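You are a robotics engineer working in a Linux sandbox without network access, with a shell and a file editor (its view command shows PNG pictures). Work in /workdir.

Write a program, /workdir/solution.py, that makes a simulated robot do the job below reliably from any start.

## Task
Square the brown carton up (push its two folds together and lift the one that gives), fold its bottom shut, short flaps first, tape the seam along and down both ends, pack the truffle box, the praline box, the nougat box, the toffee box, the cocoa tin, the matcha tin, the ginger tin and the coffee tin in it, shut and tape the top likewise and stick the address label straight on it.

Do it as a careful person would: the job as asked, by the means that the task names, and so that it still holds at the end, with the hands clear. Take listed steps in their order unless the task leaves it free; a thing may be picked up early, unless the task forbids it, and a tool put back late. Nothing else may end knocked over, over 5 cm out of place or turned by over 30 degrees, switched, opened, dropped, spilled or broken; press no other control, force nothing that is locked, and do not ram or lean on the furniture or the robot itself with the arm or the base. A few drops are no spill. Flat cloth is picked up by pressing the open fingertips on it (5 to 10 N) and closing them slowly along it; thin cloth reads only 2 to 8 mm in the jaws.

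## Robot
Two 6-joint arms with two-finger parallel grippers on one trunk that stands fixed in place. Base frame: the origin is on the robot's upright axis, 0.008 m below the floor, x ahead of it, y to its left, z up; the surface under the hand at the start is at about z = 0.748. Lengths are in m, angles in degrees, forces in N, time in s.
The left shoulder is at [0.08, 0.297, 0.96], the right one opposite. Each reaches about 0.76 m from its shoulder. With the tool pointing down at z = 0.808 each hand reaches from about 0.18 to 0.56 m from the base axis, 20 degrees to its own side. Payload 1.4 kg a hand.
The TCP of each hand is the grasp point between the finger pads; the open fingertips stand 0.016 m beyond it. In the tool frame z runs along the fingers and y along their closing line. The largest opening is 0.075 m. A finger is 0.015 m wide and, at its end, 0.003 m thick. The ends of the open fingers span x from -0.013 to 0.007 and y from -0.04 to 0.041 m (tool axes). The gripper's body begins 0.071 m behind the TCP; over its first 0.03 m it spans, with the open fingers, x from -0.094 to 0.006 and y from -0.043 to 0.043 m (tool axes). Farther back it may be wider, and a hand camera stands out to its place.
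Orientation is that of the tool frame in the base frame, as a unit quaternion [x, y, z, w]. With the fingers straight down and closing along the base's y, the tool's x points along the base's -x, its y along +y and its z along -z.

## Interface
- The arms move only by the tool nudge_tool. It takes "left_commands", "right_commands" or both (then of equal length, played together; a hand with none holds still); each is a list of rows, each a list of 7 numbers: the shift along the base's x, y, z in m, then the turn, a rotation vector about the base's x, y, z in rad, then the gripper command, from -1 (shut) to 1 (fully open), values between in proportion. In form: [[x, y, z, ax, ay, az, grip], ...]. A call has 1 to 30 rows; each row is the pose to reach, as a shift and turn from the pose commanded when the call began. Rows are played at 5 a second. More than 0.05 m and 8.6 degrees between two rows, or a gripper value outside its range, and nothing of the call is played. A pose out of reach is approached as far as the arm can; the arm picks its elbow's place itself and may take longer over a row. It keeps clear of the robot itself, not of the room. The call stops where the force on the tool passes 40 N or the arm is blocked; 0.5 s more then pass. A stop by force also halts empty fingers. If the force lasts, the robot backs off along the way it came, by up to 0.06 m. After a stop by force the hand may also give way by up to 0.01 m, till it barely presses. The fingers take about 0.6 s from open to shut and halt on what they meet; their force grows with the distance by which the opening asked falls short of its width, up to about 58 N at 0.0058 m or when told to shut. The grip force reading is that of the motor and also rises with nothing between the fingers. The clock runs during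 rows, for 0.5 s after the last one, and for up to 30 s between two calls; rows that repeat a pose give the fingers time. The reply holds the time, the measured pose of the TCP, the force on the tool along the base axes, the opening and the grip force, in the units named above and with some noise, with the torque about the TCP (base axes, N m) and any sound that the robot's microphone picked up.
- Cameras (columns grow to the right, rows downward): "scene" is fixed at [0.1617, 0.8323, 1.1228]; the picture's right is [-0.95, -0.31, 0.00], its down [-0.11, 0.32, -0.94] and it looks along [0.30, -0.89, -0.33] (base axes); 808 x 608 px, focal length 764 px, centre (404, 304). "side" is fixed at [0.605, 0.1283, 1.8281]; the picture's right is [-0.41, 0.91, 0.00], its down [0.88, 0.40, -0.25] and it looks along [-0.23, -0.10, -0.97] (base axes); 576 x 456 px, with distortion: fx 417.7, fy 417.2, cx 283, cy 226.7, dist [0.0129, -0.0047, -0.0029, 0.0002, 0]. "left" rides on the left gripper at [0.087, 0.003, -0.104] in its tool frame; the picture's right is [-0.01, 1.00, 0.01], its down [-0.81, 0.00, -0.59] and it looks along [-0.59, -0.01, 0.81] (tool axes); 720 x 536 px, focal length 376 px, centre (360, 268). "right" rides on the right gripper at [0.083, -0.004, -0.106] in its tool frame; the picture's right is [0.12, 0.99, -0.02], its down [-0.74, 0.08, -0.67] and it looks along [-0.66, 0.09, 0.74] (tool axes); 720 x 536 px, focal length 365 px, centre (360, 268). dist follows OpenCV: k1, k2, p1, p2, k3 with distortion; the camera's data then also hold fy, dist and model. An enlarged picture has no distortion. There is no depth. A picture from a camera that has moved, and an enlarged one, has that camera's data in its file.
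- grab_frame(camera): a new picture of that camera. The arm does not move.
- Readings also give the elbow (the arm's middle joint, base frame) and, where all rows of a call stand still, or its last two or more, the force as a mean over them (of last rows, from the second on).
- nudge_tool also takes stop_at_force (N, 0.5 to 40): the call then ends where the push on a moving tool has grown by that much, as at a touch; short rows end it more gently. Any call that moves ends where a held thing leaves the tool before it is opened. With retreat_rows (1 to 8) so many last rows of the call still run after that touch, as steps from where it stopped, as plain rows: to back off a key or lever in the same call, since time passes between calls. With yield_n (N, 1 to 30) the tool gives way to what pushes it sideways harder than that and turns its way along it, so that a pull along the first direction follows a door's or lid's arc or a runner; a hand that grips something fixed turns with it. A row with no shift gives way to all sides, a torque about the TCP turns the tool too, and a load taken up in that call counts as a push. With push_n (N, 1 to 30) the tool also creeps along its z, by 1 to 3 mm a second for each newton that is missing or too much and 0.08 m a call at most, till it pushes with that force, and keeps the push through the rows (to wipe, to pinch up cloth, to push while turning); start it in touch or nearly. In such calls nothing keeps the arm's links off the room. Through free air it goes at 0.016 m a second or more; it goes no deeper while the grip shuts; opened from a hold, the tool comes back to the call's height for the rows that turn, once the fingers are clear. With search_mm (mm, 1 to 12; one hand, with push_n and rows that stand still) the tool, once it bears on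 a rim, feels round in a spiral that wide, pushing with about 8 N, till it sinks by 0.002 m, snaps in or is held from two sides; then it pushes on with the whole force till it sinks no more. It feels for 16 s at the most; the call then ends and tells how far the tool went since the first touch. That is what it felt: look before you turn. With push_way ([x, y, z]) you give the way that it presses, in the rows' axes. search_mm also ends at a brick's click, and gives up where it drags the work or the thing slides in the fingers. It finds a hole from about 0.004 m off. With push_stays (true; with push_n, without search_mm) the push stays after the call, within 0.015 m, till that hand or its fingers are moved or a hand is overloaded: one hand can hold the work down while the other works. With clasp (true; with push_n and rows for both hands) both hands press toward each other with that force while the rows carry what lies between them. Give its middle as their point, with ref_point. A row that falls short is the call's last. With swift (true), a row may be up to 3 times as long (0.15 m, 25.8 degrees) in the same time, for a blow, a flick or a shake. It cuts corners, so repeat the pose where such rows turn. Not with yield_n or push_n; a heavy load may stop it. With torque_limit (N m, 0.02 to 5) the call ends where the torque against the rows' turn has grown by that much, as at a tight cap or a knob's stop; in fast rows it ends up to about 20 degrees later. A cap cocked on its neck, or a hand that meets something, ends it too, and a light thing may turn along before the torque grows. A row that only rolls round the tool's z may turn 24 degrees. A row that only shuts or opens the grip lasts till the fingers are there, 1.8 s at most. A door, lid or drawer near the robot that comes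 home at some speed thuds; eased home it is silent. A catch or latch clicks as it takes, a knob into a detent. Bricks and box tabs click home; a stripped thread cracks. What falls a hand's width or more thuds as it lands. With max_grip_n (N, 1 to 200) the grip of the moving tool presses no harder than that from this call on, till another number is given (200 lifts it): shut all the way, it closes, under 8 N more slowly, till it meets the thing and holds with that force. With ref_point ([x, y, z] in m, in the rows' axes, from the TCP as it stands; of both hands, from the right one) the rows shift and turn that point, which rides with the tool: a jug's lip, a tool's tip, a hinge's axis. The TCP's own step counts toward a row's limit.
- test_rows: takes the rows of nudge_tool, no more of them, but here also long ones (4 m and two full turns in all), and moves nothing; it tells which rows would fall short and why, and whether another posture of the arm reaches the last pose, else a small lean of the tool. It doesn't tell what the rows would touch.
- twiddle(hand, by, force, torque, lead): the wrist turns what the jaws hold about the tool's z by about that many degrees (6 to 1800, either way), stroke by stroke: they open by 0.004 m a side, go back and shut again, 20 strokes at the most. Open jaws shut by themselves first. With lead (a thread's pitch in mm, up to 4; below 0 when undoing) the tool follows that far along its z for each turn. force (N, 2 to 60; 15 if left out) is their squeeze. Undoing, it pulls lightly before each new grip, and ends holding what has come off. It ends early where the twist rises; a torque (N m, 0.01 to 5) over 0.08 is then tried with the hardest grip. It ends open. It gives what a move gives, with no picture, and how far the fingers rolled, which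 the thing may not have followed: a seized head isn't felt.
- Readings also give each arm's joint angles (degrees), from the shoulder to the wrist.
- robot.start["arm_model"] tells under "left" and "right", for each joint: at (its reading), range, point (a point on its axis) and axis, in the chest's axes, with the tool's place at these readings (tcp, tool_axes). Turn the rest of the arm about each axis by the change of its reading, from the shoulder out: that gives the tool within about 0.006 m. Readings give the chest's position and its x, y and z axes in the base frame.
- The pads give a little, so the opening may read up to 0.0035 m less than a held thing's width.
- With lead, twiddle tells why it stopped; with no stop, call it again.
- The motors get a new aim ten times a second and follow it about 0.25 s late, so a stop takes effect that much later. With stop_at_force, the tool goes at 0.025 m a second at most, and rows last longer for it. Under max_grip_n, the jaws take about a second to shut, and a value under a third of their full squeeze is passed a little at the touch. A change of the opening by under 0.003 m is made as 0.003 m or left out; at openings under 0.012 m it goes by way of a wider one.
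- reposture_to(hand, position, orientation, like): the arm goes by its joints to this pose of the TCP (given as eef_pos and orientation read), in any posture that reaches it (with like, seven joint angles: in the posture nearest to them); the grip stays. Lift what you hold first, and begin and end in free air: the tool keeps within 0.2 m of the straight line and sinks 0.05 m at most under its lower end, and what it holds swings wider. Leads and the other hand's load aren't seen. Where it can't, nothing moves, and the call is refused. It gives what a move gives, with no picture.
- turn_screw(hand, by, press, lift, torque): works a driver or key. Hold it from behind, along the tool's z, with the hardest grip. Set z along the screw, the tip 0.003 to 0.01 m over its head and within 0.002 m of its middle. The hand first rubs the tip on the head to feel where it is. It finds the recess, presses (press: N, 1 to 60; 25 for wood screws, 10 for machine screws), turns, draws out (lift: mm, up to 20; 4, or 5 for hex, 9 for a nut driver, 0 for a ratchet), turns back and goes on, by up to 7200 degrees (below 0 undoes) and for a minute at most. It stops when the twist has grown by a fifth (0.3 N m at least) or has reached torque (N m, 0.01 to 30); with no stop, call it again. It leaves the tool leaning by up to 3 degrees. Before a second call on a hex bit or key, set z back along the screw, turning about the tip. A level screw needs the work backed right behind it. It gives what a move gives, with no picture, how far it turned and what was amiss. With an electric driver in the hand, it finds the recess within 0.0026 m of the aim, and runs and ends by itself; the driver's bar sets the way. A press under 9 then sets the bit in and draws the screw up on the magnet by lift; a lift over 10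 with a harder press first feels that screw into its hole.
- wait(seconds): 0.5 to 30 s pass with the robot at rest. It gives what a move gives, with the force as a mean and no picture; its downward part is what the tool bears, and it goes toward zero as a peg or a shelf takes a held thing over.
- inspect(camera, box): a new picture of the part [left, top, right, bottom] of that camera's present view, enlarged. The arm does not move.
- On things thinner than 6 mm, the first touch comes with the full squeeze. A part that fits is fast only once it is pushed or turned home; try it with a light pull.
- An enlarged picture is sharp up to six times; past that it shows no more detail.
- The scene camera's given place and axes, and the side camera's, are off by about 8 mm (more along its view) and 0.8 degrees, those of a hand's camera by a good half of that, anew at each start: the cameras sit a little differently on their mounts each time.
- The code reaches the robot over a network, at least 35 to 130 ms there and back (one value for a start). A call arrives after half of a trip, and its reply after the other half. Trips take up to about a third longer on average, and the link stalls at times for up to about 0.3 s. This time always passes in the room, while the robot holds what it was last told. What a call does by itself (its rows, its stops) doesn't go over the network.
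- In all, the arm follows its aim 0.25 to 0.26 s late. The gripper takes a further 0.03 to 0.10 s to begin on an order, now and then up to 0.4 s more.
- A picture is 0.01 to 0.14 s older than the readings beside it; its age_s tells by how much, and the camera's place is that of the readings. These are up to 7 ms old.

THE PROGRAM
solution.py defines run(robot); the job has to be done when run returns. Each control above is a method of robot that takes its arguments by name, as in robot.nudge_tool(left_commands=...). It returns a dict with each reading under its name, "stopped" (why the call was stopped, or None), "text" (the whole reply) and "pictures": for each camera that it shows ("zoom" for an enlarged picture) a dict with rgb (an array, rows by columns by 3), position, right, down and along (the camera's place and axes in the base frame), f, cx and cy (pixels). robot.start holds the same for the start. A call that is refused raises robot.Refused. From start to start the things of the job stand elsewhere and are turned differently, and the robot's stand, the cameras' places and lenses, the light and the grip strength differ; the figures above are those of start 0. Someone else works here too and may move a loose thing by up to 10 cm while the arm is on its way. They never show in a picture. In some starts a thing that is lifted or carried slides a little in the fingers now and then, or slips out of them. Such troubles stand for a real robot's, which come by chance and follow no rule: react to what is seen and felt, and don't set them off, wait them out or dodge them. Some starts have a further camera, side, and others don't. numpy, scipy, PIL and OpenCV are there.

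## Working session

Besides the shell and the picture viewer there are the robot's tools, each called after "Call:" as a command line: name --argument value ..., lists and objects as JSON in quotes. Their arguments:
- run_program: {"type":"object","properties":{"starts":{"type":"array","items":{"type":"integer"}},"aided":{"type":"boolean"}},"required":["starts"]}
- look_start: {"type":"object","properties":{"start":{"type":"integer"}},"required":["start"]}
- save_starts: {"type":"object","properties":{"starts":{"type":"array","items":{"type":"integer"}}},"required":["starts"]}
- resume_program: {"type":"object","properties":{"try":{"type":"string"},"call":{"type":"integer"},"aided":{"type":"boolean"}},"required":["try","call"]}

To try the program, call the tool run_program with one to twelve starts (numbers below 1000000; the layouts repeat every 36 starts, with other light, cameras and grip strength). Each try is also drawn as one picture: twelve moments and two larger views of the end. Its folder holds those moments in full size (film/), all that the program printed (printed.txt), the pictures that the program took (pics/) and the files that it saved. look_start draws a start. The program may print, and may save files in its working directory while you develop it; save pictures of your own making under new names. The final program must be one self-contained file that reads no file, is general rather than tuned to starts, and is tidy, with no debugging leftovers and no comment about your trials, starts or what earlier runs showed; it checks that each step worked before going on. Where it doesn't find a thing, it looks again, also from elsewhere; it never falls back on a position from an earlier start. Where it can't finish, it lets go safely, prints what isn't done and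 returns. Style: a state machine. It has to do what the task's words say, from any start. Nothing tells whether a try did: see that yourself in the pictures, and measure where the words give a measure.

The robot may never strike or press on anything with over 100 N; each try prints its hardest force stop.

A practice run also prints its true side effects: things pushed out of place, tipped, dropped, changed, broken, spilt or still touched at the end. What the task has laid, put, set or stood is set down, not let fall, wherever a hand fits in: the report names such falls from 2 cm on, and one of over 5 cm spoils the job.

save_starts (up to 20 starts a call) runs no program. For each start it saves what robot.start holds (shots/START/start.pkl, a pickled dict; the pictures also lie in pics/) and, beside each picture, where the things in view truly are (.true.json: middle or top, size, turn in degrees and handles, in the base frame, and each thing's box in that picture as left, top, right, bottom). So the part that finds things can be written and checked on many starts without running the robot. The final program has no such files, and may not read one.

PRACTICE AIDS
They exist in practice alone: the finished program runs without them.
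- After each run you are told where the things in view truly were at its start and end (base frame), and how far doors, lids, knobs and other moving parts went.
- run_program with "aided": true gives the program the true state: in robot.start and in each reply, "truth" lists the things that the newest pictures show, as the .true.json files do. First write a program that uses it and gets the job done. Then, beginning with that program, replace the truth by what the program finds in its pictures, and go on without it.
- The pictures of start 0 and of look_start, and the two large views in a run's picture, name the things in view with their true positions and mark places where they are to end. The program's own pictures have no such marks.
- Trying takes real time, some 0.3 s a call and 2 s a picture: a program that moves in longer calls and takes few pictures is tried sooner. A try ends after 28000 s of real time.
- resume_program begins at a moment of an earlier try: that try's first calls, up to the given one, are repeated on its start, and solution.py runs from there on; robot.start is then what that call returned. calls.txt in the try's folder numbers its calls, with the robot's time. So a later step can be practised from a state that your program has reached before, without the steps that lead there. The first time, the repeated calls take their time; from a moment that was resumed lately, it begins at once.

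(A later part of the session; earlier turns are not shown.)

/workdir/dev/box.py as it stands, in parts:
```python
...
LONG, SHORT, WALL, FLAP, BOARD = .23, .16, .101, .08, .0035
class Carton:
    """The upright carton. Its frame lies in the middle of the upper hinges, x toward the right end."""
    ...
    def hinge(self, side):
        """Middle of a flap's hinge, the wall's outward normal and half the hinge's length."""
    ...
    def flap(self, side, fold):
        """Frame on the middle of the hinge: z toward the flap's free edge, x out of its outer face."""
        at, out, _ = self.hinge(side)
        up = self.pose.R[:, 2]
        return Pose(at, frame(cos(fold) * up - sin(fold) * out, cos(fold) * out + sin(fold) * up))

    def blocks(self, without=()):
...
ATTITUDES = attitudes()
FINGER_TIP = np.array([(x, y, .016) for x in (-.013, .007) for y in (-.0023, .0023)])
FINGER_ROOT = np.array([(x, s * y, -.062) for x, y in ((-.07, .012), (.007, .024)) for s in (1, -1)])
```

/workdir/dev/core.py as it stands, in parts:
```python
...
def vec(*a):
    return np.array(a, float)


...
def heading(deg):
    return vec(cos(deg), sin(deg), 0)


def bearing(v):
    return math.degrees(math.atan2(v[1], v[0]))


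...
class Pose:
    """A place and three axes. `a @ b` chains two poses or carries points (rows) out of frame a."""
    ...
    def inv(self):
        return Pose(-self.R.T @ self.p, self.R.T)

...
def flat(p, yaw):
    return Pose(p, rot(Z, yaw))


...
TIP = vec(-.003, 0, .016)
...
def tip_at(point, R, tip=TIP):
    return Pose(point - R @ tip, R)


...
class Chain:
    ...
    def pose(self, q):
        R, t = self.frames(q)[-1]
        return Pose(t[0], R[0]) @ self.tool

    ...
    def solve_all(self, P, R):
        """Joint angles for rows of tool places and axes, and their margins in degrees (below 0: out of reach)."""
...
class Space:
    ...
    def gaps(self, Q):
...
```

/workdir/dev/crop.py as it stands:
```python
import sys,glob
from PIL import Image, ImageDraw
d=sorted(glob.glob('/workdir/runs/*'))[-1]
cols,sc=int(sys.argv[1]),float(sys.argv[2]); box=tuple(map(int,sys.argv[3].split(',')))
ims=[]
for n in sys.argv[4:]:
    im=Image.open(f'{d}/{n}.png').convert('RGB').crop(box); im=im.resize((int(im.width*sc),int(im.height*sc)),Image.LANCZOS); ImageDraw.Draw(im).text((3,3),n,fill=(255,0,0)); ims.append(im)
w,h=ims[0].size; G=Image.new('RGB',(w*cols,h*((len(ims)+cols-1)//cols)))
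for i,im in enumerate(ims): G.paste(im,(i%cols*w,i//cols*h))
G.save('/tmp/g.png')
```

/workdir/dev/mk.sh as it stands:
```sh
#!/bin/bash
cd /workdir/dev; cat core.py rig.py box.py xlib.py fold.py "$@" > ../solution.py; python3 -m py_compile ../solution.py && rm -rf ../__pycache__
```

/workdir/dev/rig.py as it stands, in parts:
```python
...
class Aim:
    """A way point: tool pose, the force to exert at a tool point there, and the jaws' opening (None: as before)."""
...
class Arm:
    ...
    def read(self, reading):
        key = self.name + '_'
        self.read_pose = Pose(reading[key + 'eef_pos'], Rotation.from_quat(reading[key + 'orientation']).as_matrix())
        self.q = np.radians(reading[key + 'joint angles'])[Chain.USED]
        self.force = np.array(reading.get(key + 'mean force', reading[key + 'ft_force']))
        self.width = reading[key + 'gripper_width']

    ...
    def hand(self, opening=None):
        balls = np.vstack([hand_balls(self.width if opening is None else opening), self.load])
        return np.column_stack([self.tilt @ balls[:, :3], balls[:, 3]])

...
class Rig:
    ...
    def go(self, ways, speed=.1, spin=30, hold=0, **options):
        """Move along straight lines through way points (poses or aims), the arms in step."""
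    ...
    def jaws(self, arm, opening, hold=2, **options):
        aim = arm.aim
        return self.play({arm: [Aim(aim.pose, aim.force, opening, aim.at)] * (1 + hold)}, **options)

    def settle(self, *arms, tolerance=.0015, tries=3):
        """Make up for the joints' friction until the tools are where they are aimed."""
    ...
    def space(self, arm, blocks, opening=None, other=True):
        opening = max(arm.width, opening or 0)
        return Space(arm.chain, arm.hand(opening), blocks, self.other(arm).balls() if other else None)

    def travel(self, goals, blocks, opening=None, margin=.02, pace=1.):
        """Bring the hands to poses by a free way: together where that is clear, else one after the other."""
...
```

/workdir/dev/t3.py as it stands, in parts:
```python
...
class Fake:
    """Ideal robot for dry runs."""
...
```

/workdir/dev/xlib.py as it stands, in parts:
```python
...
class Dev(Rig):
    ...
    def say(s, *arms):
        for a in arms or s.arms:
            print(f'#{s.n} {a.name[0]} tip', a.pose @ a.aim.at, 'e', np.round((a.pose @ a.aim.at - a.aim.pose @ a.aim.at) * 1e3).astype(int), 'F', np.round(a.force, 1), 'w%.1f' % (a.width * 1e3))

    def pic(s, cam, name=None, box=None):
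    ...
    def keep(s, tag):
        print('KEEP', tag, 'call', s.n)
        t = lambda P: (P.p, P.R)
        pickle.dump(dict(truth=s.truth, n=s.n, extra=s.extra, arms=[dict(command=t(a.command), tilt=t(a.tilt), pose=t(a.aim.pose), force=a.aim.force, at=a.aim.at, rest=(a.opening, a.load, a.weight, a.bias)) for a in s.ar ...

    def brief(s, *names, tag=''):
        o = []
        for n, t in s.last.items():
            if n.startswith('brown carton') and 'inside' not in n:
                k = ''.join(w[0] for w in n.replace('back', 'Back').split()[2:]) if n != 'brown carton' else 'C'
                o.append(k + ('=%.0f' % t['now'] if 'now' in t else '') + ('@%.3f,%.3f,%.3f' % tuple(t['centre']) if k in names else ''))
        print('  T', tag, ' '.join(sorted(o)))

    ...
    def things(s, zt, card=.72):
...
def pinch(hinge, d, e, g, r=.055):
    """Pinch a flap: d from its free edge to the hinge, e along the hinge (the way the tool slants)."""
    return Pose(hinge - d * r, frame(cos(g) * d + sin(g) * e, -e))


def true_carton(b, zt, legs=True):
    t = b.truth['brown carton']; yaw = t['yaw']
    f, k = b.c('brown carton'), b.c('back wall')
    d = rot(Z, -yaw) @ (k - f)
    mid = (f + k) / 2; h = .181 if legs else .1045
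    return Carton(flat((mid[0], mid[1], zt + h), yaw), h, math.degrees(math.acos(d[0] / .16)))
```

View /tmp/g.png

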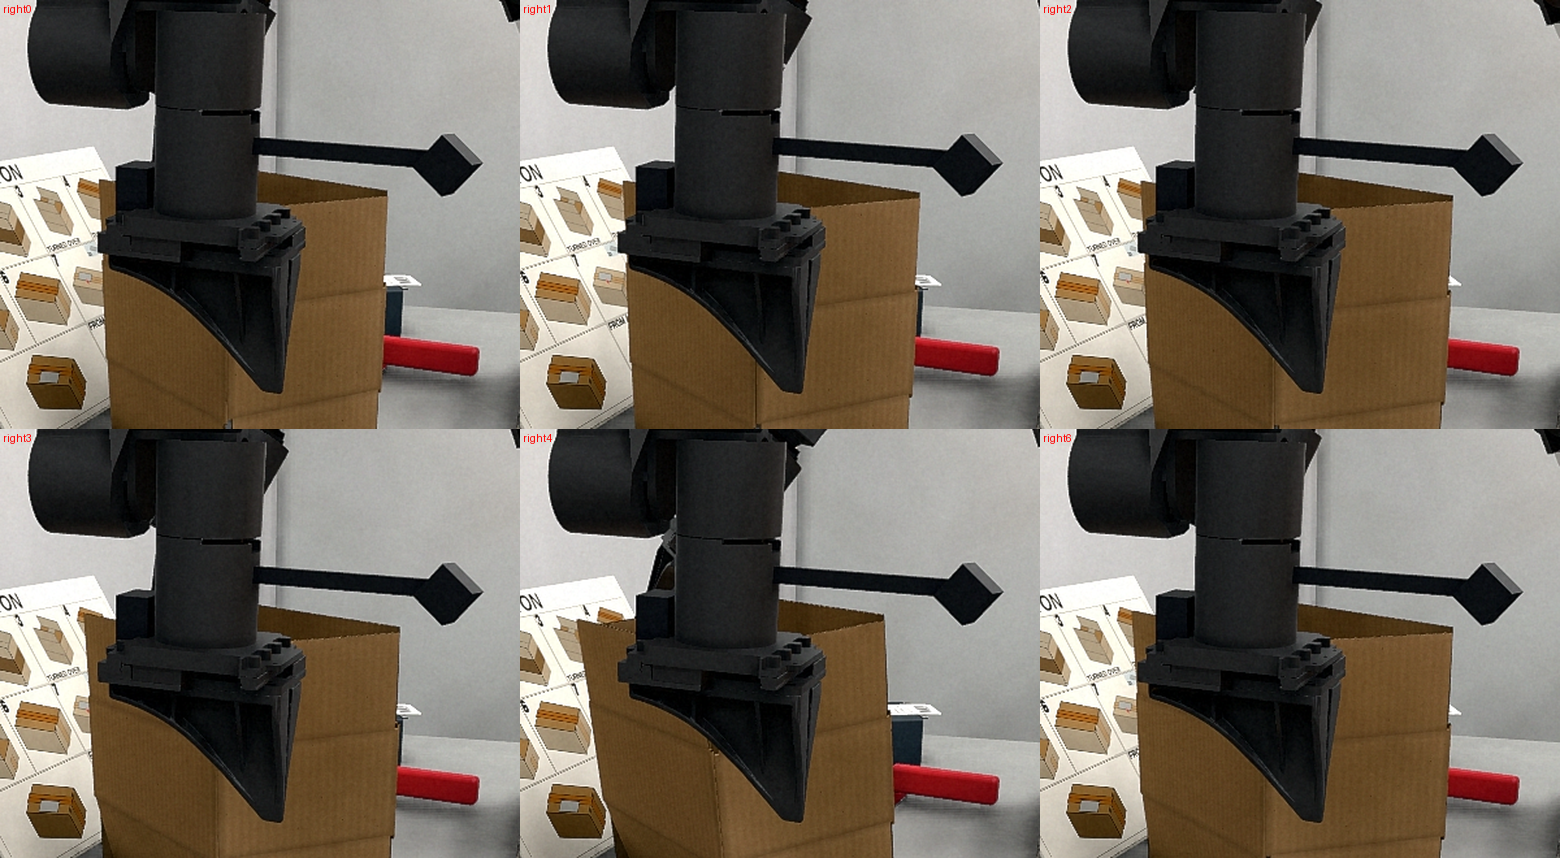

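```bash
cd /workdir/dev
cat > fold.py <<'E'


def merit(b, arm, way, blocks, opening=0, other=True):
    Q, m = arm.chain.solve_all(np.array([p.p for p in way]), np.array([p.R for p in way]))
    if m.min() < 0: return m.min() / 20 - 5
    sp = b.space(arm, blocks, 0, other); sp.hand = arm.hand(opening)
    return min(m.min() / 20, sp.gaps(Q).min() / .015 + .3)


def on_flap(C, side, fold, slant, turn, off, r=.058):
    F = C.flap(side, fold)
    return pinch(F.p + F.R[:, 1] * off, -F.R[:, 2], turn * F.R[:, 1], slant * turn, r)


def push_way(b, arm, C, side, blocks, folds, offs=(-.04, -.02, 0, .02, .04), other=True, rho=.055, verbose=True):
    at, out, half = C.hinge(side); along = np.cross(Z, out)
    R = ATTITUDES
    roots = np.einsum('nij,kj->nki', R, FINGER_ROOT - TIP)
    slants = np.degrees(np.arctan2(-roots @ out, roots @ Z))
    cam, heel = slants.max(1), slants.min(1)
    sp = b.space(arm, list(blocks) + C.blocks([side]), 0, other); sp.hand = arm.hand(0)
    layers = []
    for fold in folds:
        F = C.flap(side, fold); normal = F.R[:, 0]
        Rs = R[(cam < fold + 10) & (heel > fold - 172)]
        tips = np.einsum('nij,kj->nki', Rs, FINGER_TIP)
        P = F @ vec(BOARD, 0, rho) - Rs @ TIP + normal * ((Rs @ TIP) @ normal - (tips @ normal).min(1))[:, None]
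        O = np.repeat(offs, len(P)); P = np.tile(P, (len(offs), 1)) + O[:, None] * along; Rs = np.tile(Rs, (len(offs), 1, 1))
        Q, m = arm.chain.solve_all(P, Rs)
        k = np.flatnonzero(m > 3)
        if not len(k): return None
        score = np.minimum(m[k] / 20, sp.gaps(Q[k]) / .015 + .2).clip(max=1)
        order = np.argsort(-score + np.abs(O[k]))[:1500]; order = order[score[order] > 0]
        if not len(order): print('none at', fold); return None
        k = k[order]
        layers.append((P[k], Rs[k], O[k], score[order]))
    cost, back = (1 - layers[0][3]) ** 2, []
    for a, c in zip(layers, layers[1:]):
        total = cost[:, None] + (3 - a[1].reshape(-1, 9) @ c[1].reshape(-1, 9).T) * 2 + ((a[2][:, None] - c[2]) / .08) ** 2
        back.append(total.argmin(0)); cost = total.min(0) + (1 - c[3]) ** 2
    i = [cost.argmin()]
    for k in back[::-1]: i.append(k[i[-1]])
    way = [Pose(l[0][j], l[1][j]) for l, j in zip(layers, i[::-1])]
    if verbose: print(arm.name, side, round(cost.min(), 2), [(round(float(l[3][j]), 1), float(l[2][j])) for l, j in zip(layers, i[::-1])], [(int(bearing(p.R[:, 2])), int(math.degrees(math.acos(-p.R[2, 2].clip(-1,1)))), int(bearing(p.R[:, 0]))) for p in way])
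    return way
E
cat > /tmp/a.py <<'E'
from t3 import *
f=Fake('023_start0/stood'); b=Dev(f,'023_start0/stood'); L,R=b.arms; zt=.748
C=true_carton(b,zt); back=C.hinge('back')[0]
C2=Carton(Pose(back-C.pose.R[:,1]*.08,C.pose.R),.181)
for other in (True,False):
 for top in (35,45,55):
  res=[]
  for slant in range(-60,61,10):
    for turn in (1,-1):
        for off in (-.05,-.03,-.015,0,.015,.03,.05):
            way=[on_flap(C2,'right',a,slant,turn,off) for a in (0,top/2,top)]
            res.append((round(float(min(merit(b,R,way,C2.blocks(['right']),0,other),merit(b,R,[on_flap(C,'right',0,slant,turn,off)+Z*.04],[],.05,other))),2),slant,turn,off))
  print(other,top,sorted(res)[::-1][:4])
push_way(b,R,C2,'right',[],(25,55,90,135),offs=(.02,.04))
C2.folds['right']=90
push_way(b,R,C2,'left',[],(-10,25,55,90,135))
push_way(b,L,C2,'left',[],(-10,25,55,90,135),other=False)
E
./q < /tmp/a.py
```

```text
True 35 [(1.11, 30, 1, 0), (1.05, 40, 1, 0.015), (0.82, 30, 1, -0.015), (0.76, 40, 1, 0)]
True 45 [(0.77, 30, 1, 0), (0.64, 40, 1, 0), (0.54, 30, 1, -0.015), (0.36, 20, 1, -0.03)]
True 55 [(0.3, 20, 1, -0.03), (-0.05, 30, 1, -0.015), (-0.24, 30, 1, 0), (-0.36, 30, 1, 0.015)]
False 35 [(1.38, 30, 1, 0), (1.26, 30, 1, 0.015), (1.05, 40, 1, 0.015), (0.82, 30, 1, -0.015)]
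False 45 [(0.9, 30, 1, 0), (0.64, 40, 1, 0), (0.54, 30, 1, -0.015), (0.51, 20, 1, -0.03)]
False 55 [(0.3, 20, 1, -0.03), (0.07, 20, 1, -0.015), (-0.03, 20, 1, 0), (-0.05, 30, 1, -0.015)]
right right 0.0 [(1.0, 0.04), (1.0, 0.04), (1.0, 0.04), (1.0, 0.04)] [(60, 30, -66), (60, 30, -66), (60, 30, -66), (60, 30, -66)]
right left 0.55 [(1.0, -0.04), (0.9, -0.04), (1.0, -0.04), (0.8, -0.04), (0.4, -0.04)] [(0, 59, 130), (11, 59, 140), (12, 50, 147), (12, 50, 147), (15, 40, 152)]
left left 0.13 [(1.0, -0.02), (1.0, -0.02), (1.0, -0.02), (1.0, -0.02), (1.0, -0.02)] [(-12, 50, 128), (-15, 40, 133), (-15, 40, 133), (-15, 40, 133), (-19, 29, 137)]
```

```bash
cd /workdir/dev; cat > e8.py <<'E'

def run(robot):
    b=Dev(robot,'023_start0/stood'); L,R=b.arms; zt=.748
    C0=true_carton(b,zt); back=C0.hinge('back')[0]; B=b.things(zt)
    def tube(c): return Carton(Pose(back-C0.pose.R@heading(c)*.08,C0.pose.R),.181,c)
    P=lambda c,a: on_flap(tube(c),'right',a,30,1,0,.06)+Z*.003
    b.travel({R:P(70,0)+Z*.045},B+C0.blocks(),opening=.05)
    b.go({R:P(70,0)},speed=.06); b.jaws(R,0); b.say()
    b.go({R:[P(80,0),P(90,0)]},speed=.06); b.pic('side','a'); b.brief('C')
    b.go({R:[P(90,15),P(90,30),P(90,45)]},speed=.06,hold=2); b.say(); b.pic('side','b'); b.brief('C')
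    b.go({R:Aim(P(90,35),opening=.05)},hold=2); b.go({R:P(90,35).back(.05)}); b.pic('side','c'); b.brief('C')
    b.keep('pre')
    C=tube(90); C.folds['right']=25
    way=push_way(b,R,C,'right',B[:2],(0,25,55,90,112,135),offs=(.02,.04))
    b.jaws(R,0); b.travel({R:way[0]},B+C.blocks()); b.settle(R)
    for i in ((1,2),(3,),(2,1),(2,3,4),(5,),(4,3,2)):
        b.go({R:[way[k] for k in i]},speed=.05,hold=3); b.say(R); b.pic('side',f'r{b.n}'); b.brief('C',tag=i)
    b.keep('right')
    C.folds['right']=85
    way=push_way(b,R,C,'left',B[:2],(-25,0,25,55,90,112,135))
    b.travel({R:way[0]},B+C.blocks()); b.settle(R)
    for i in ((1,2),(3,),(4,),(5,6),(5,4,3)):
        b.go({R:[way[k] for k in i]},speed=.05,hold=3); b.say(R); b.pic('side',f'l{b.n}'); b.brief('C',tag=i)
    b.keep('left')
E
echo "from t3 import *
dry('e8.py','023_start0/stood')" | ./q && ./mk.sh e8.py
```

```text
right right 0.19 [(1.0, 0.02), (1.0, 0.02), (1.0, 0.02), (1.0, 0.02), (1.0, 0.02), (1.0, 0.02)] [(60, 29, 141), (60, 29, 141), (60, 29, 141), (60, 19, 140), (30, 19, 138), (0, 19, 138)]
right left 0.77 [(0.9, -0.04), (1.0, -0.04), (1.0, -0.04), (1.0, -0.04), (0.9, -0.04), (0.8, -0.04), (0.4, -0.04)] [(0, 80, 101), (0, 70, 112), (0, 59, 120), (0, 50, 127), (0, 50, 127), (15, 40, 142), (15, 40, 152)]
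dry ok 52
```

Call:
resume_program --try "023_start0" --call 88 --aided true

```text
start 0: the program crashed; ended at 149 s after 12 calls; force stops 0; side effects: order carton back bottom is still touched; picture: runs/031_start0/film.png
truly, at the start (base frame, m): brown carton middle [0.387, 0.045, 0.749], turned -89.0 degrees; truffle box middle [0.423, 0.257, 0.766], turned -152.0 degrees; brown carton inside top [0.343, 0.044, 0.831], turned -89.0 degrees; praline box middle [0.328, 0.382, 0.766], turned 79.0 degrees; nougat box middle [0.602, 0.26, 0.766], turned 83.0 degrees; toffee box middle [0.51, 0.197, 0.766], turned -107.0 degrees; cocoa tin middle [0.322, 0.272, 0.766], turned 84.0 degrees; matcha tin middle [0.476, 0.336, 0.766], turned -6.0 degrees; ginger tin middle [0.392, 0.38, 0.766], turned 173.0 degrees; coffee tin middle [0.311, 0.206, 0.766], turned 79.0 degrees; address label middle [0.366, -0.559, 0.823], turned -68.0 degrees; brown carton back bottom flap middle [0.3, -0.117, 0.759], turned to 0.0 degrees (shut 90.0, open 0.0); brown carton front bottom flap middle [0.296, 0.043, 0.749], turned to 0.0 degrees (shut 90.0, open 0.0); brown carton left bottom flap middle [0.299, 0.078, 0.756], turned to 0.0 degrees (shut 90.0, open 0.0); brown carton back wall middle [0.391, -0.115, 0.759], turned to 178.0 degrees (shut 90.0, open 0.0); brown carton left wall middle [0.387, 0.08, 0.756], turned to 2.0 degrees (shut 90.0, open 0.0)
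truly, at the end (base frame, m): brown carton middle [0.339, -0.045, 0.88], turned -41.0 degrees; truffle box middle [0.423, 0.257, 0.766], turned -152.0 degrees; praline box middle [0.328, 0.382, 0.766], turned 79.0 degrees; nougat box middle [0.602, 0.26, 0.766], turned 83.0 degrees; toffee box middle [0.51, 0.197, 0.766], turned -107.0 degrees; cocoa tin middle [0.322, 0.272, 0.766], turned 84.0 degrees; matcha tin middle [0.476, 0.336, 0.766], turned -6.0 degrees; ginger tin middle [0.392, 0.38, 0.766], turned 173.0 degrees; coffee tin middle [0.311, 0.206, 0.766], turned 79.0 degrees; address label middle [0.366, -0.559, 0.823], turned -68.0 degrees; brown carton back bottom flap middle [0.492, 0.008, 0.971], turned to 1.2 degrees (shut 90.0, open 0.0); brown carton right bottom flap middle [0.504, -0.096, 0.967], turned to -2.6 degrees (shut 90.0, open 0.0); brown carton back wall middle [0.493, 0.009, 0.88], turned to 121.1 degrees (shut 90.0, open 0.0); brown carton right wall middle [0.504, -0.095, 0.88], turned to 58.9 degrees (shut 90.0, open 0.0); brown carton front bottom flap middle [0.339, -0.044, 0.971], turned to -0.0 degrees (shut 90.0, open 0.0); brown carton left bottom flap middle [0.328, 0.059, 0.967], turned to -0.0 degrees (shut 90.0, open 0.0)
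truly, parts that move: brown carton back bottom flap turns from 90 (shut) to 0 (open) degrees: 0 at the start, -0.2 to 1.4 on the way, 1.2 at the end; brown carton front bottom flap turns from 90 (shut) to 0 (open) degrees: 0 at the start, 0 to 0 on the way, -0 at the end; brown carton left bottom flap turns from 90 (shut) to 0 (open) degrees: 0 at the start, 0 to 0 on the way, -0 at the end; brown carton back wall turns from 90 (shut) to 0 (open) degrees: 178 at the start, 90.6 to 178 on the way, 121.1 at the end; brown carton left wall turns from 90 (shut) to 0 (open) degrees: 2 at the start, 2 to 2 on the way, 2 at the end; brown carton right bottom flap turns from 90 (shut) to 0 (open) degrees: -0 at the start, -2.6 to 43.3 on the way, -2.6 at the end; brown carton right wall turns from 90 (shut) to 0 (open) degrees: 70.3 at the start, 56.2 to 89.4 on the way, 58.9 at the end
#91 l tip [0.4905 0.0021 0.9827] e [-5 -8  7] F [ 1.3 -1.9  2.9] w2.9
#91 r tip [ 0.5045 -0.1124  0.9757] e [1 3 0] F [2.2 0.6 0.9] w2.5
  T  Bbf=1 Bw=91 C@0.371,-0.125,0.885 lbf=-0 rbf=-0 rw=89
#94 l tip [0.491  0.0026 0.9827] e [-4 -8  7] F [ 1.  -1.6  2.8] w2.9
#94 r tip [ 0.4965 -0.1104  0.9648] e [3 1 3] F [2.6 0.7 1.4] w2.5
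  T  Bbf=1 Bw=91 C@0.371,-0.123,0.884 fbf=-0 lbf=-0 rbf=43 rw=89
  T  Bbf=-0 Bw=97 C@0.359,-0.112,0.882 fbf=-0 lbf=-0 rbf=19 rw=83
KEEP pre call 98
right right 0.19 [(1.0, 0.02), (1.0, 0.02), (1.0, 0.02), (1.0, 0.02), (1.0, 0.02), (1.0, 0.02)] [(60, 29, 141), (60, 29, 141), (60, 29, 141), (60, 19, 140), (30, 19, 138), (0, 19, 138)]
  !! 100 stopped in row 16 (right hand): the held thing left the tool; the commanded pose is now the measured one ['stopped in row 16 (right hand): the held thing left the tool; the commanded pose is now the measured one']
Traceback (most recent call last):
  File "solution.py", line 699, in run
    b.jaws(R,0); b.travel({R:way[0]},B+C.blocks()); b.settle(R)
                 ~~~~~~~~^^^^^^^^^^^^^^^^^^^^^^^^^
  File "solution.py", line 467, in travel
    self.follow({arm: joint_rows(arm.chain, way, pace)}, opening)
    ~~~~~~~~~~~^^^^^^^^^^^^^^^^^^^^^^^^^^^^^^^^^^^^^^^^^^^^^^^^^^
  File "solution.py", line 475, in follow
    raise Trouble(f'an arm was stopped on its way: {stopped}')
<run_path>.Trouble: an arm was stopped on its way: stopped in row 16 (right hand): the held thing left the tool; the commanded pose is now the measured one
```

```bash
cd /workdir/dev; python3 - <<'E'
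s=open('e8.py').read()
i=s.index("    b.travel({R:P(70,0)"); j=s.index("    C=tube(90)")
s=s[:i]+"    b.go({R:R.aim.pose+tube(90).flap('right',35).R[:,2]*.025}); b.pic('side','c'); b.brief('C')\n"+s[j:]
s=s.replace("'023_start0/stood'","'031_start0/pre'").replace("C0=true_carton(b,zt); back=C0.hinge('back')[0]","C0=Carton(flat((.4095,-.044,.929),-42),.181,70.75); back=C0.hinge('back')[0]+vec(.003,.003,0)").replace("(0,25,55,90,112,135),offs","(-10,25,55,90,112,135),offs")
open('e8.py','w').write(s)
E
echo "from t3 import *
dry('e8.py','031_start0/pre')" | ./q && ./mk.sh e8.py
```

```text
right right 0.24 [(1.0, 0.04), (1.0, 0.04), (1.0, 0.04), (1.0, 0.04), (1.0, 0.04), (0.8, 0.04)] [(62, 40, 142), (60, 29, 141), (60, 29, 141), (40, 29, 138), (20, 29, 136), (20, 29, 136)]
right left 1.1 [(0.9, -0.04), (1.0, -0.04), (1.0, -0.04), (1.0, -0.04), (0.9, -0.04), (0.7, -0.04), (0.2, -0.04)] [(0, 80, 101), (0, 70, 112), (0, 59, 120), (0, 50, 127), (0, 50, 127), (15, 40, 142), (15, 40, 142)]
dry ok 40
```

Call:
resume_program --try "031_start0" --call 98 --aided true

```text
start 0: the program ran to its end; ended at 199 s after 33 calls; force stops 0; side effects: order carton left bottom is still touched; order carton back bottom is still touched; picture: runs/032_start0/film.png
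truly, at the start (base frame, m): brown carton middle [0.387, 0.045, 0.749], turned -89.0 degrees; truffle box middle [0.423, 0.257, 0.766], turned -152.0 degrees; brown carton inside top [0.343, 0.044, 0.831], turned -89.0 degrees; praline box middle [0.328, 0.382, 0.766], turned 79.0 degrees; nougat box middle [0.602, 0.26, 0.766], turned 83.0 degrees; toffee box middle [0.51, 0.197, 0.766], turned -107.0 degrees; cocoa tin middle [0.322, 0.272, 0.766], turned 84.0 degrees; matcha tin middle [0.476, 0.336, 0.766], turned -6.0 degrees; ginger tin middle [0.392, 0.38, 0.766], turned 173.0 degrees; coffee tin middle [0.311, 0.206, 0.766], turned 79.0 degrees; address label middle [0.366, -0.559, 0.823], turned -68.0 degrees; brown carton back bottom flap middle [0.3, -0.117, 0.759], turned to 0.0 degrees (shut 90.0, open 0.0); brown carton front bottom flap middle [0.296, 0.043, 0.749], turned to 0.0 degrees (shut 90.0, open 0.0); brown carton left bottom flap middle [0.299, 0.078, 0.756], turned to 0.0 degrees (shut 90.0, open 0.0); brown carton back wall middle [0.391, -0.115, 0.759], turned to 178.0 degrees (shut 90.0, open 0.0); brown carton left wall middle [0.387, 0.08, 0.756], turned to 2.0 degrees (shut 90.0, open 0.0)
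truly, at the end (base frame, m): brown carton middle [0.484, -0.157, 0.885], turned -40.0 degrees; truffle box middle [0.423, 0.257, 0.766], turned -152.0 degrees; brown carton inside top [0.534, -0.094, 0.933], turned -40.0 degrees; praline box middle [0.328, 0.382, 0.766], turned 79.0 degrees; nougat box middle [0.602, 0.26, 0.766], turned 83.0 degrees; toffee box middle [0.51, 0.197, 0.766], turned -107.0 degrees; cocoa tin middle [0.322, 0.272, 0.766], turned 84.0 degrees; matcha tin middle [0.476, 0.336, 0.766], turned -6.0 degrees; ginger tin middle [0.392, 0.38, 0.766], turned 173.0 degrees; coffee tin middle [0.311, 0.206, 0.766], turned 79.0 degrees; address label middle [0.366, -0.559, 0.823], turned -68.0 degrees; brown carton left bottom flap middle [0.401, -0.001, 0.966], turned to 1.9 degrees (shut 90.0, open 0.0); brown carton back bottom flap middle [0.501, 0.006, 0.977], turned to -1.3 degrees (shut 90.0, open 0.0); brown carton left wall middle [0.406, -0.001, 0.879], turned to 122.9 degrees (shut 90.0, open 0.0); brown carton back wall middle [0.507, 0.005, 0.886], turned to 57.1 degrees (shut 90.0, open 0.0); brown carton left top flap middle [0.412, -0.002, 0.792], turned to -0.1 degrees (shut 90.0, open 0.0)
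truly, parts that move: brown carton back bottom flap turns from 90 (shut) to 0 (open) degrees: 0 at the start, -3.4 to 1.2 on the way, -1.3 at the end; brown carton front bottom flap turns from 90 (shut) to 0 (open) degrees: 0 at the start, 0 to 0 on the way, -0 at the end; brown carton left bottom flap turns from 90 (shut) to 0 (open) degrees: 0 at the start, 0 to 7.4 on the way, 1.9 at the end; brown carton back wall turns from 90 (shut) to 0 (open) degrees: 178 at the start, 48.3 to 178 on the way, 57.1 at the end; brown carton left wall turns from 90 (shut) to 0 (open) degrees: 2 at the start, 2 to 131.7 on the way, 122.9 at the end; brown carton right bottom flap turns from 90 (shut) to 0 (open) degrees: -0 at the start, -0.3 to 43.3 on the way, 19.5 at the end; brown carton right wall turns from 90 (shut) to 0 (open) degrees: 70.3 at the start, 70.3 to 89.4 on the way, 78.2 at the end; brown carton right top flap turns from 90 (shut) to 0 (open) degrees: -0 at the start, -0 to -0 on the way, -0 at the end
  T  Bbf=-0 Bw=97 C@0.359,-0.112,0.882 fbf=-0 lbf=-0 rbf=19 rw=83
right right 0.24 [(1.0, 0.04), (1.0, 0.04), (1.0, 0.04), (1.0, 0.04), (1.0, 0.04), (0.8, 0.04)] [(62, 40, 142), (60, 29, 141), (60, 29, 141), (40, 29, 138), (20, 29, 136), (20, 29, 136)]
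#106 r tip [ 0.5334 -0.0997  0.9739] e [ 22 -17   9] F [ 6.4 -2.7  2.7] w0.0
  T (1, 2) Bbf=-1 Bw=99 C@0.354,-0.106,0.880 fbf=-0 lbf=-0 rbf=20 rw=81
#108 r tip [ 0.5395 -0.0995  0.9507] e [ 39 -27  20] F [ 7.2 -4.6  3. ] w0.0
  T (3,) Bbf=-1 Bw=100 C@0.352,-0.102,0.879 fbf=-0 lbf=-0 rbf=20 rw=80
#110 r tip [ 0.5321 -0.0998  0.9866] e [-1  2  6] F [-6.  -0.2 -2.6] w0.0
  T (2, 1) Bbf=-1 Bw=100 C@0.352,-0.102,0.879 fbf=-0 lbf=-0 rbf=20 rw=80
#112 r tip [ 0.5425 -0.0993  0.943 ] e [ 41 -26  33] F [ 6.3 -4.5  5.4] w0.0
  T (2, 3, 4) Bbf=-1 Bw=100 C@0.353,-0.100,0.879 lbf=-0 rbf=20 rtf=-0 rw=80
#114 r tip [ 0.5473 -0.0967  0.9392] e [ 40 -18  46] F [ 3.  -4.2  7.1] w0.0
  T (5,) Bbf=-1 Bw=100 C@0.355,-0.098,0.879 lbf=-0 rbf=21 rtf=-0 rw=80
#116 r tip [ 0.5281 -0.0955  0.9745] e [ 16 -13  10] F [-2.8 -3.  -0.4] w0.0
  T (4, 3, 2) Bbf=-2 Bw=102 C@0.349,-0.096,0.879 fbf=-0 lbf=-0 rbf=21 rw=78
KEEP right call 117
right left 1.13 [(0.9, -0.04), (1.0, -0.04), (1.0, -0.04), (1.0, -0.04), (0.7, -0.04), (0.6, -0.04), (0.3, -0.04)] [(0, 80, 101), (0, 70, 112), (0, 59, 120), (0, 50, 127), (0, 50, 127), (15, 40, 142), (15, 40, 152)]
#122 r tip [0.3756 0.0416 0.974 ] e [-7  7 -5] F [-2.8 -0.4 -1.3] w0.0
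  T (1, 2) Bbf=-1 Bw=82 C@0.408,-0.137,0.884 lbf=4 lw=98 rbf=20
#124 r tip [0.3883 0.0247 0.9551] e [-13   8  -6] F [-4.7 -1.5 -0.9] w0.0
  T (3,) Bbf=-2 Bw=70 C@0.450,-0.152,0.886 lbf=5 ltf=-0 lw=110
#126 r tip [0.3996 0.015  0.9343] e [-12   7  -2] F [-3.7  1.2  2.2] w0.0
  T (4,) Bbf=-2 Bw=60 C@0.482,-0.157,0.886 lbf=4 ltf=-0 lw=120
#128 r tip [0.4079 0.0185 0.9271] e [ 2  6 31] F [-9.6 -3.6  8.2] w0.0
  T (5, 6) Bbf=-3 Bw=48 C@0.512,-0.152,0.885 lbf=7 ltf=-0 lw=132
#130 r tip [0.3974 0.0142 0.9515] e [ -4  -2 -10] F [-0.6 -0.6 -1.8] w0.0
  T (5, 4, 3) Bbf=-1 Bw=57 C@0.484,-0.157,0.885 lbf=2 ltf=-0 lw=123
KEEP left call 131
```

```bash
cd /workdir/dev; python3 crop.py 3 2.3 130,110,350,300 c r106 r112 r116 l124 l130
```

```text
(no output)
```

View /tmp/g.png

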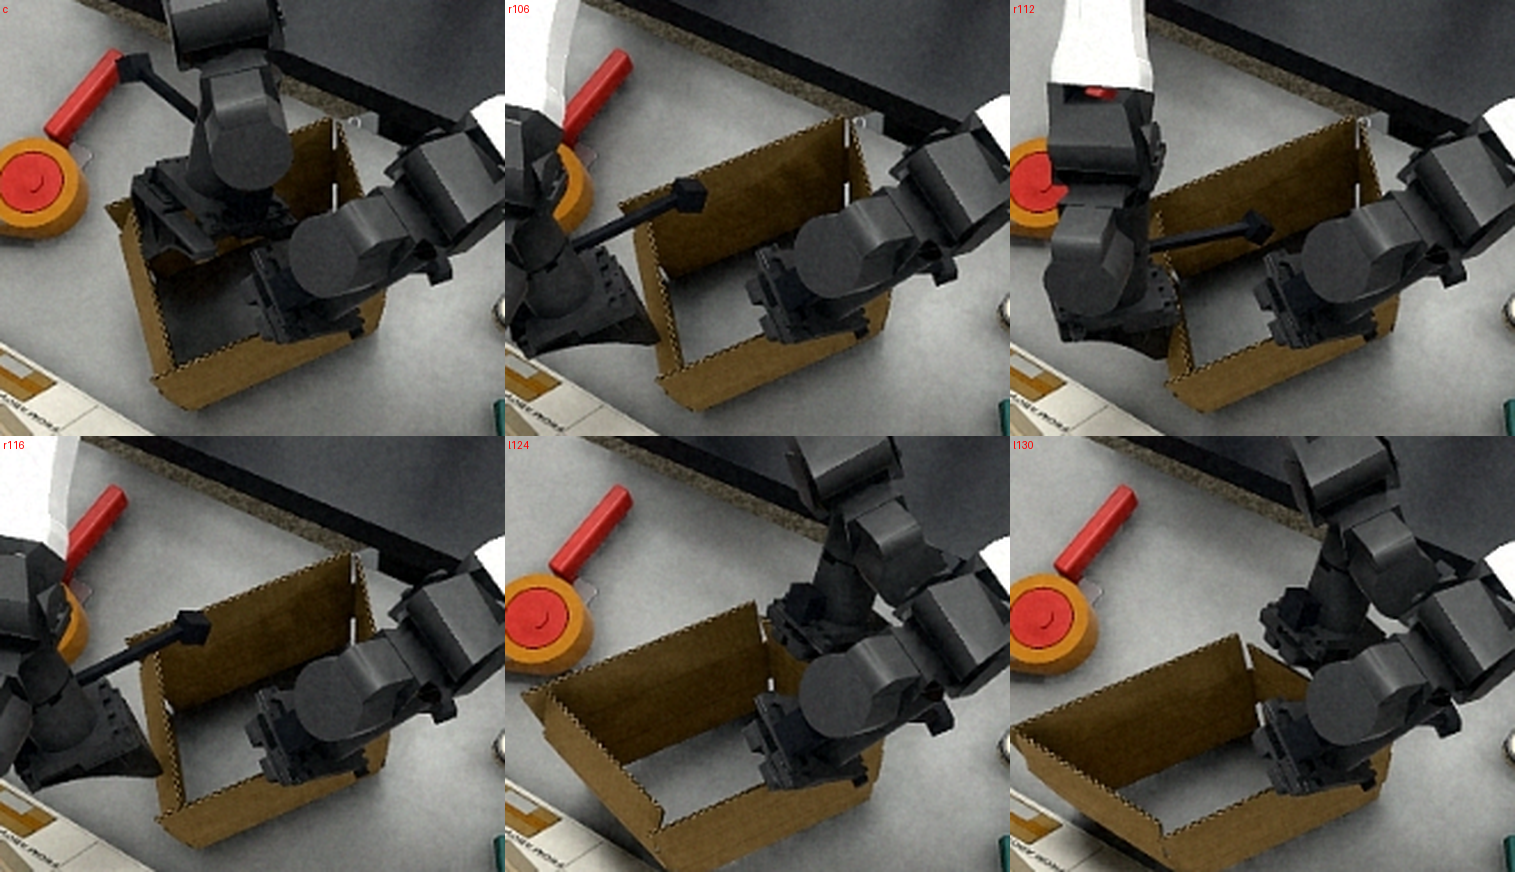

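```bash
cd /workdir/dev
cat > e8.py <<'E'

def run(robot):
    b=Dev(robot,'023_start0/stood'); L,R=b.arms; zt=.748
    C0=true_carton(b,zt); back=C0.hinge('back')[0]+vec(.002,.002,.002); B=b.things(zt)
    def tube(c): return Carton(Pose(back-C0.pose.R@heading(c)*.08,C0.pose.R),.181,c)
    P=lambda c,a: on_flap(tube(c),'right',a,28,1,0,.068)
    b.travel({R:P(70,0)+Z*.038},B+C0.blocks(),opening=.05)
    b.go({R:P(70,0)},speed=.06); b.jaws(R,0)
    b.go({R:[P(80,0),P(90,0),P(91,15),P(91,30),P(91,47)]},speed=.06,hold=1); b.say(R)
    C=tube(90); s=np.sign(P(90,0).R[:,1]@C.hinge('right')[1])
    def peel(a,lam,w):
        K=vec(.007,s*w/2,.016); k0=P(90,0)@vec(.007,0,.016); loc=C.flap('right',0).inv()@k0
        return Aim(tip_at(C.flap('right',a)@vec(BOARD/2,loc[1],loc[2]),P(90,lam).R,K),opening=w,at=K)
    for k in ((50,45,.008),(58,38,.025),(70,28,.04),(85,15,.04),(100,8,.04)):
        print(round(merit(b,R,[peel(*k).pose],C.blocks(['right']),k[2]),2),end=' ')
        b.go({R:peel(*k)},speed=.05,hold=2); b.say(R); b.pic('side',f'p{b.n}'); b.brief('C',tag=k)
    b.go({R:[peel(70,8,.04),peel(40,8,.04),peel(40,8,.04).pose+Z*.025]},hold=1); b.pic('side','c'); b.brief('C')
    b.keep('pre')
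    C.folds['right']=50
    way=push_way(b,R,C,'right',B[:2],(15,55,90,112,135,160),offs=(.02,.04))
    b.jaws(R,0); b.travel({R:way[0]},B+C.blocks()); b.settle(R)
    for i in ((1,2),(3,4),(3,2,1),(2,3,4,5),(4,3,2,1)):
        b.go({R:[way[k] for k in i]},speed=.05,hold=3); b.say(R); b.pic('side',f'r{b.n}'); b.brief('C',tag=i)
    b.keep('right')
E
echo "from t3 import *
dry('e8.py','023_start0/stood')" | ./q && ./mk.sh e8.py
```

```text
0.24 0.14 0.06 0.56 0.57 right right 0.32 [(0.8, 0.02), (1.0, 0.02), (1.0, 0.02), (1.0, 0.02), (1.0, 0.02), (0.8, 0.02)] [(78, 40, -52), (80, 30, -55), (60, 19, -58), (60, 19, -58), (60, 19, -58), (30, 19, -59)]
dry ok 38
```

Call:
resume_program --try "023_start0" --call 88 --aided true

```text
start 0: the program ran to its end; ended at 172 s after 31 calls; force stops 0; side effects: order carton back bottom is still touched; order carton right bottom is still touched; picture: runs/033_start0/film.png
truly, at the start (base frame, m): brown carton middle [0.387, 0.045, 0.749], turned -89.0 degrees; truffle box middle [0.423, 0.257, 0.766], turned -152.0 degrees; brown carton inside top [0.343, 0.044, 0.831], turned -89.0 degrees; praline box middle [0.328, 0.382, 0.766], turned 79.0 degrees; nougat box middle [0.602, 0.26, 0.766], turned 83.0 degrees; toffee box middle [0.51, 0.197, 0.766], turned -107.0 degrees; cocoa tin middle [0.322, 0.272, 0.766], turned 84.0 degrees; matcha tin middle [0.476, 0.336, 0.766], turned -6.0 degrees; ginger tin middle [0.392, 0.38, 0.766], turned 173.0 degrees; coffee tin middle [0.311, 0.206, 0.766], turned 79.0 degrees; address label middle [0.366, -0.559, 0.823], turned -68.0 degrees; brown carton back bottom flap middle [0.3, -0.117, 0.759], turned to 0.0 degrees (shut 90.0, open 0.0);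 brown carton front bottom flap middle [0.296, 0.043, 0.749], turned to 0.0 degrees (shut 90.0, open 0.0); brown carton left bottom flap middle [0.299, 0.078, 0.756], turned to 0.0 degrees (shut 90.0, open 0.0); brown carton back wall middle [0.391, -0.115, 0.759], turned to 178.0 degrees (shut 90.0, open 0.0); brown carton left wall middle [0.387, 0.08, 0.756], turned to 2.0 degrees (shut 90.0, open 0.0)
truly, at the end (base frame, m): brown carton middle [0.498, -0.13, 0.893], turned -32.0 degrees; truffle box middle [0.423, 0.257, 0.766], turned -152.0 degrees; brown carton inside top [0.544, -0.056, 0.928], turned -32.0 degrees; praline box middle [0.328, 0.382, 0.766], turned 79.0 degrees; nougat box middle [0.602, 0.26, 0.766], turned 83.0 degrees; toffee box middle [0.51, 0.197, 0.766], turned -107.0 degrees; cocoa tin middle [0.322, 0.272, 0.766], turned 84.0 degrees; matcha tin middle [0.476, 0.336, 0.766], turned -6.0 degrees; ginger tin middle [0.392, 0.38, 0.766], turned 173.0 degrees; coffee tin middle [0.311, 0.206, 0.766], turned 79.0 degrees; address label middle [0.366, -0.559, 0.823], turned -68.0 degrees; brown carton back bottom flap middle [0.505, 0.036, 0.968], turned to 9.7 degrees (shut 90.0, open 0.0); brown carton right bottom flap middle [0.577, -0.101, 0.963], turned to 41.8 degrees (shut 90.0, open 0.0); brown carton front bottom flap middle [0.495, -0.135, 0.982], turned to -24.1 degrees (shut 90.0, open 0.0); brown carton left bottom flap middle [0.404, 0.021, 0.972], turned to -2.9 degrees (shut 90.0, open 0.0); brown carton back wall middle [0.503, 0.033, 0.877], turned to 59.4 degrees (shut 90.0, open 0.0)
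truly, parts that move: brown carton back bottom flap turns from 90 (shut) to 0 (open) degrees: 0 at the start, -1.5 to 19.1 on the way, 9.7 at the end; brown carton front bottom flap turns from 90 (shut) to 0 (open) degrees: 0 at the start, -27.9 to 0 on the way, -24.1 at the end; brown carton left bottom flap turns from 90 (shut) to 0 (open) degrees: 0 at the start, -5.3 to 0 on the way, -2.9 at the end; brown carton back wall turns from 90 (shut) to 0 (open) degrees: 178 at the start, 45 to 178 on the way, 59.4 at the end; brown carton left wall turns from 90 (shut) to 0 (open) degrees: 2 at the start, 2 to 2 on the way, 2 at the end; brown carton right bottom flap turns from 90 (shut) to 0 (open) degrees: -0 at the start, -0.5 to 53.2 on the way, 41.8 at the end; brown carton right wall turns from 90 (shut) to 0 (open) degrees: 70.3 at the start, 70.3 to 89.9 on the way, 86.7 at the end
#92 r tip [ 0.4942 -0.1058  0.9678] e [3 1 3] F [1.7 1.1 1.3] w2.5
-0.02 #93 r tip [ 0.4915 -0.1164  0.968 ] e [ 5 -3  7] F [-1.4 -3.7 -0.6] w7.6
  T (50, 45, 0.008) Bbf=-1 Bw=95 C@0.362,-0.116,0.880 fbf=-0 lbf=-0 rbf=40 rw=85
-0.29 #95 r tip [ 0.4927 -0.1169  0.9703] e [ 9 -6 14] F [ 0.8 -2.3  1.4] w24.8
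  T (58, 38, 0.025) Bbf=-1 Bw=96 C@0.360,-0.114,0.880 fbf=-0 lbf=-0 rbf=34 rw=84
-0.5 #97 r tip [ 0.4925 -0.1144  0.9684] e [13 -7 22] F [-1.6 -4.2  1.2] w40.0
  T (70, 28, 0.04) Bbf=-1 Bw=96 C@0.359,-0.113,0.880 fbf=-0 lbf=-0 rbf=31 rw=84
0.09 #99 r tip [ 0.4973 -0.1121  0.9609] e [20 -7 27] F [-1.6 -3.4  2.7] w40.0
  T (85, 15, 0.04) Bbf=-1 Bw=96 C@0.360,-0.112,0.879 fbf=-0 lbf=-0 rbf=31 rw=84
0.38 #101 r tip [ 0.5026 -0.1136  0.9529] e [25 -8 32] F [-0.7 -3.2  4.1] w40.0
  T (100, 8, 0.04) Bbf=-1 Bw=96 C@0.360,-0.112,0.879 fbf=-0 lbf=-0 rbf=31 rw=84
  T  Bbf=-2 Bw=98 C@0.353,-0.108,0.879 fbf=-0 lbf=-0 rbf=28 rw=82
KEEP pre call 104
right right 0.36 [(1.0, 0.04), (1.0, 0.04), (1.0, 0.04), (1.0, 0.04), (0.8, 0.04), (0.6, 0.04)] [(78, 40, -62), (78, 40, -62), (78, 40, -62), (78, 40, -62), (60, 30, -66), (40, 30, -67)]
#110 r tip [ 0.5532 -0.1039  0.992 ] e [ 54 -30  55] F [ 2.1 -9.3 13.7] w2.5
  T (1, 2) Bbf=6 Bw=50 C@0.507,-0.137,0.884 fbf=-25 lbf=-2 rbf=37
#112 r tip [ 0.5551 -0.0729  0.9879] e [50  6 91] F [-4.2 -7.6 16.2] w2.5
  T (3, 4) Bbf=13 Bw=59 C@0.505,-0.123,0.895 fbf=-28 lbf=-4 rbf=46
#114 r tip [ 0.5547 -0.0894  0.9954] e [46 -7 32] F [ 0.3 -4.7  5. ] w2.9
  T (3, 2, 1) Bbf=9 Bw=55 C@0.505,-0.130,0.891 fbf=-25 lbf=-3 rbf=39
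#116 r tip [ 0.5546 -0.0495  0.9845] e [ 37  40 104] F [-8.6 -4.2 18.4] w2.5
  T (2, 3, 4, 5) Bbf=19 Bw=67 C@0.498,-0.114,0.908 fbf=-27 lbf=-5 rbf=53
#118 r tip [ 0.5494 -0.0844  0.9946] e [40 -2 32] F [-0.6 -4.6  4. ] w4.0
  T (4, 3, 2, 1) Bbf=10 Bw=59 C@0.498,-0.130,0.893 fbf=-24 lbf=-3 rbf=42
KEEP right call 119
```

```bash
cd /workdir/dev
python3 - <<'E'
s=open('e8.py').read()
s=s.replace("P(90,lam).R,K),opening=w,at=K)","P(90,lam).R,K),push(a)*f,opening=w,at=K)").replace("def peel(a,lam,w):","def push(a): return -C.flap('right',a).R[:,0]*(1.5+.008*(.41*a+6.5)/.052)\n    def peel(a,lam,w,f=1):")
s=s.replace("((50,45,.008),","((47,45,.004,.5),(50,45,.008),")
s=s.replace("[peel(70,8,.04),peel(40,8,.04),peel(40,8,.04).pose+Z*.025]","[peel(70,8,.04,.5),peel(40,8,.04,0),peel(40,8,.04).pose+Z*.045]")
s=s.replace("(15,55,90,112,135,160),offs=(.02,.04))","A,offs=(.02,.04))\n    way=[Aim(p,push(a)*(a>50)) for p,a in zip(way,A)]").replace("    C.folds['right']=50","    C.folds['right']=50; A=(15,55,90,112,135,160)").replace("b.travel({R:way[0]}","b.travel({R:way[0].pose}")
s=s.replace("((1,2),(3,4),(3,2,1),(2,3,4,5),(4,3,2,1))","((1,2),(3,4),(3,2,1,0),(1,2,3,4,5),(4,3,2,1,0))")
open('e8.py','w').write(s)
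E
echo "from t3 import *
dry('e8.py','023_start0/stood')" | ./q && ./mk.sh e8.py
```

```text
0.31 0.24 0.14 0.06 0.56 0.57 right right 0.32 [(0.8, 0.02), (1.0, 0.02), (1.0, 0.02), (1.0, 0.02), (1.0, 0.02), (0.8, 0.02)] [(78, 40, -52), (80, 30, -55), (60, 19, -58), (60, 19, -58), (60, 19, -58), (30, 19, -59)]
dry ok 42
```

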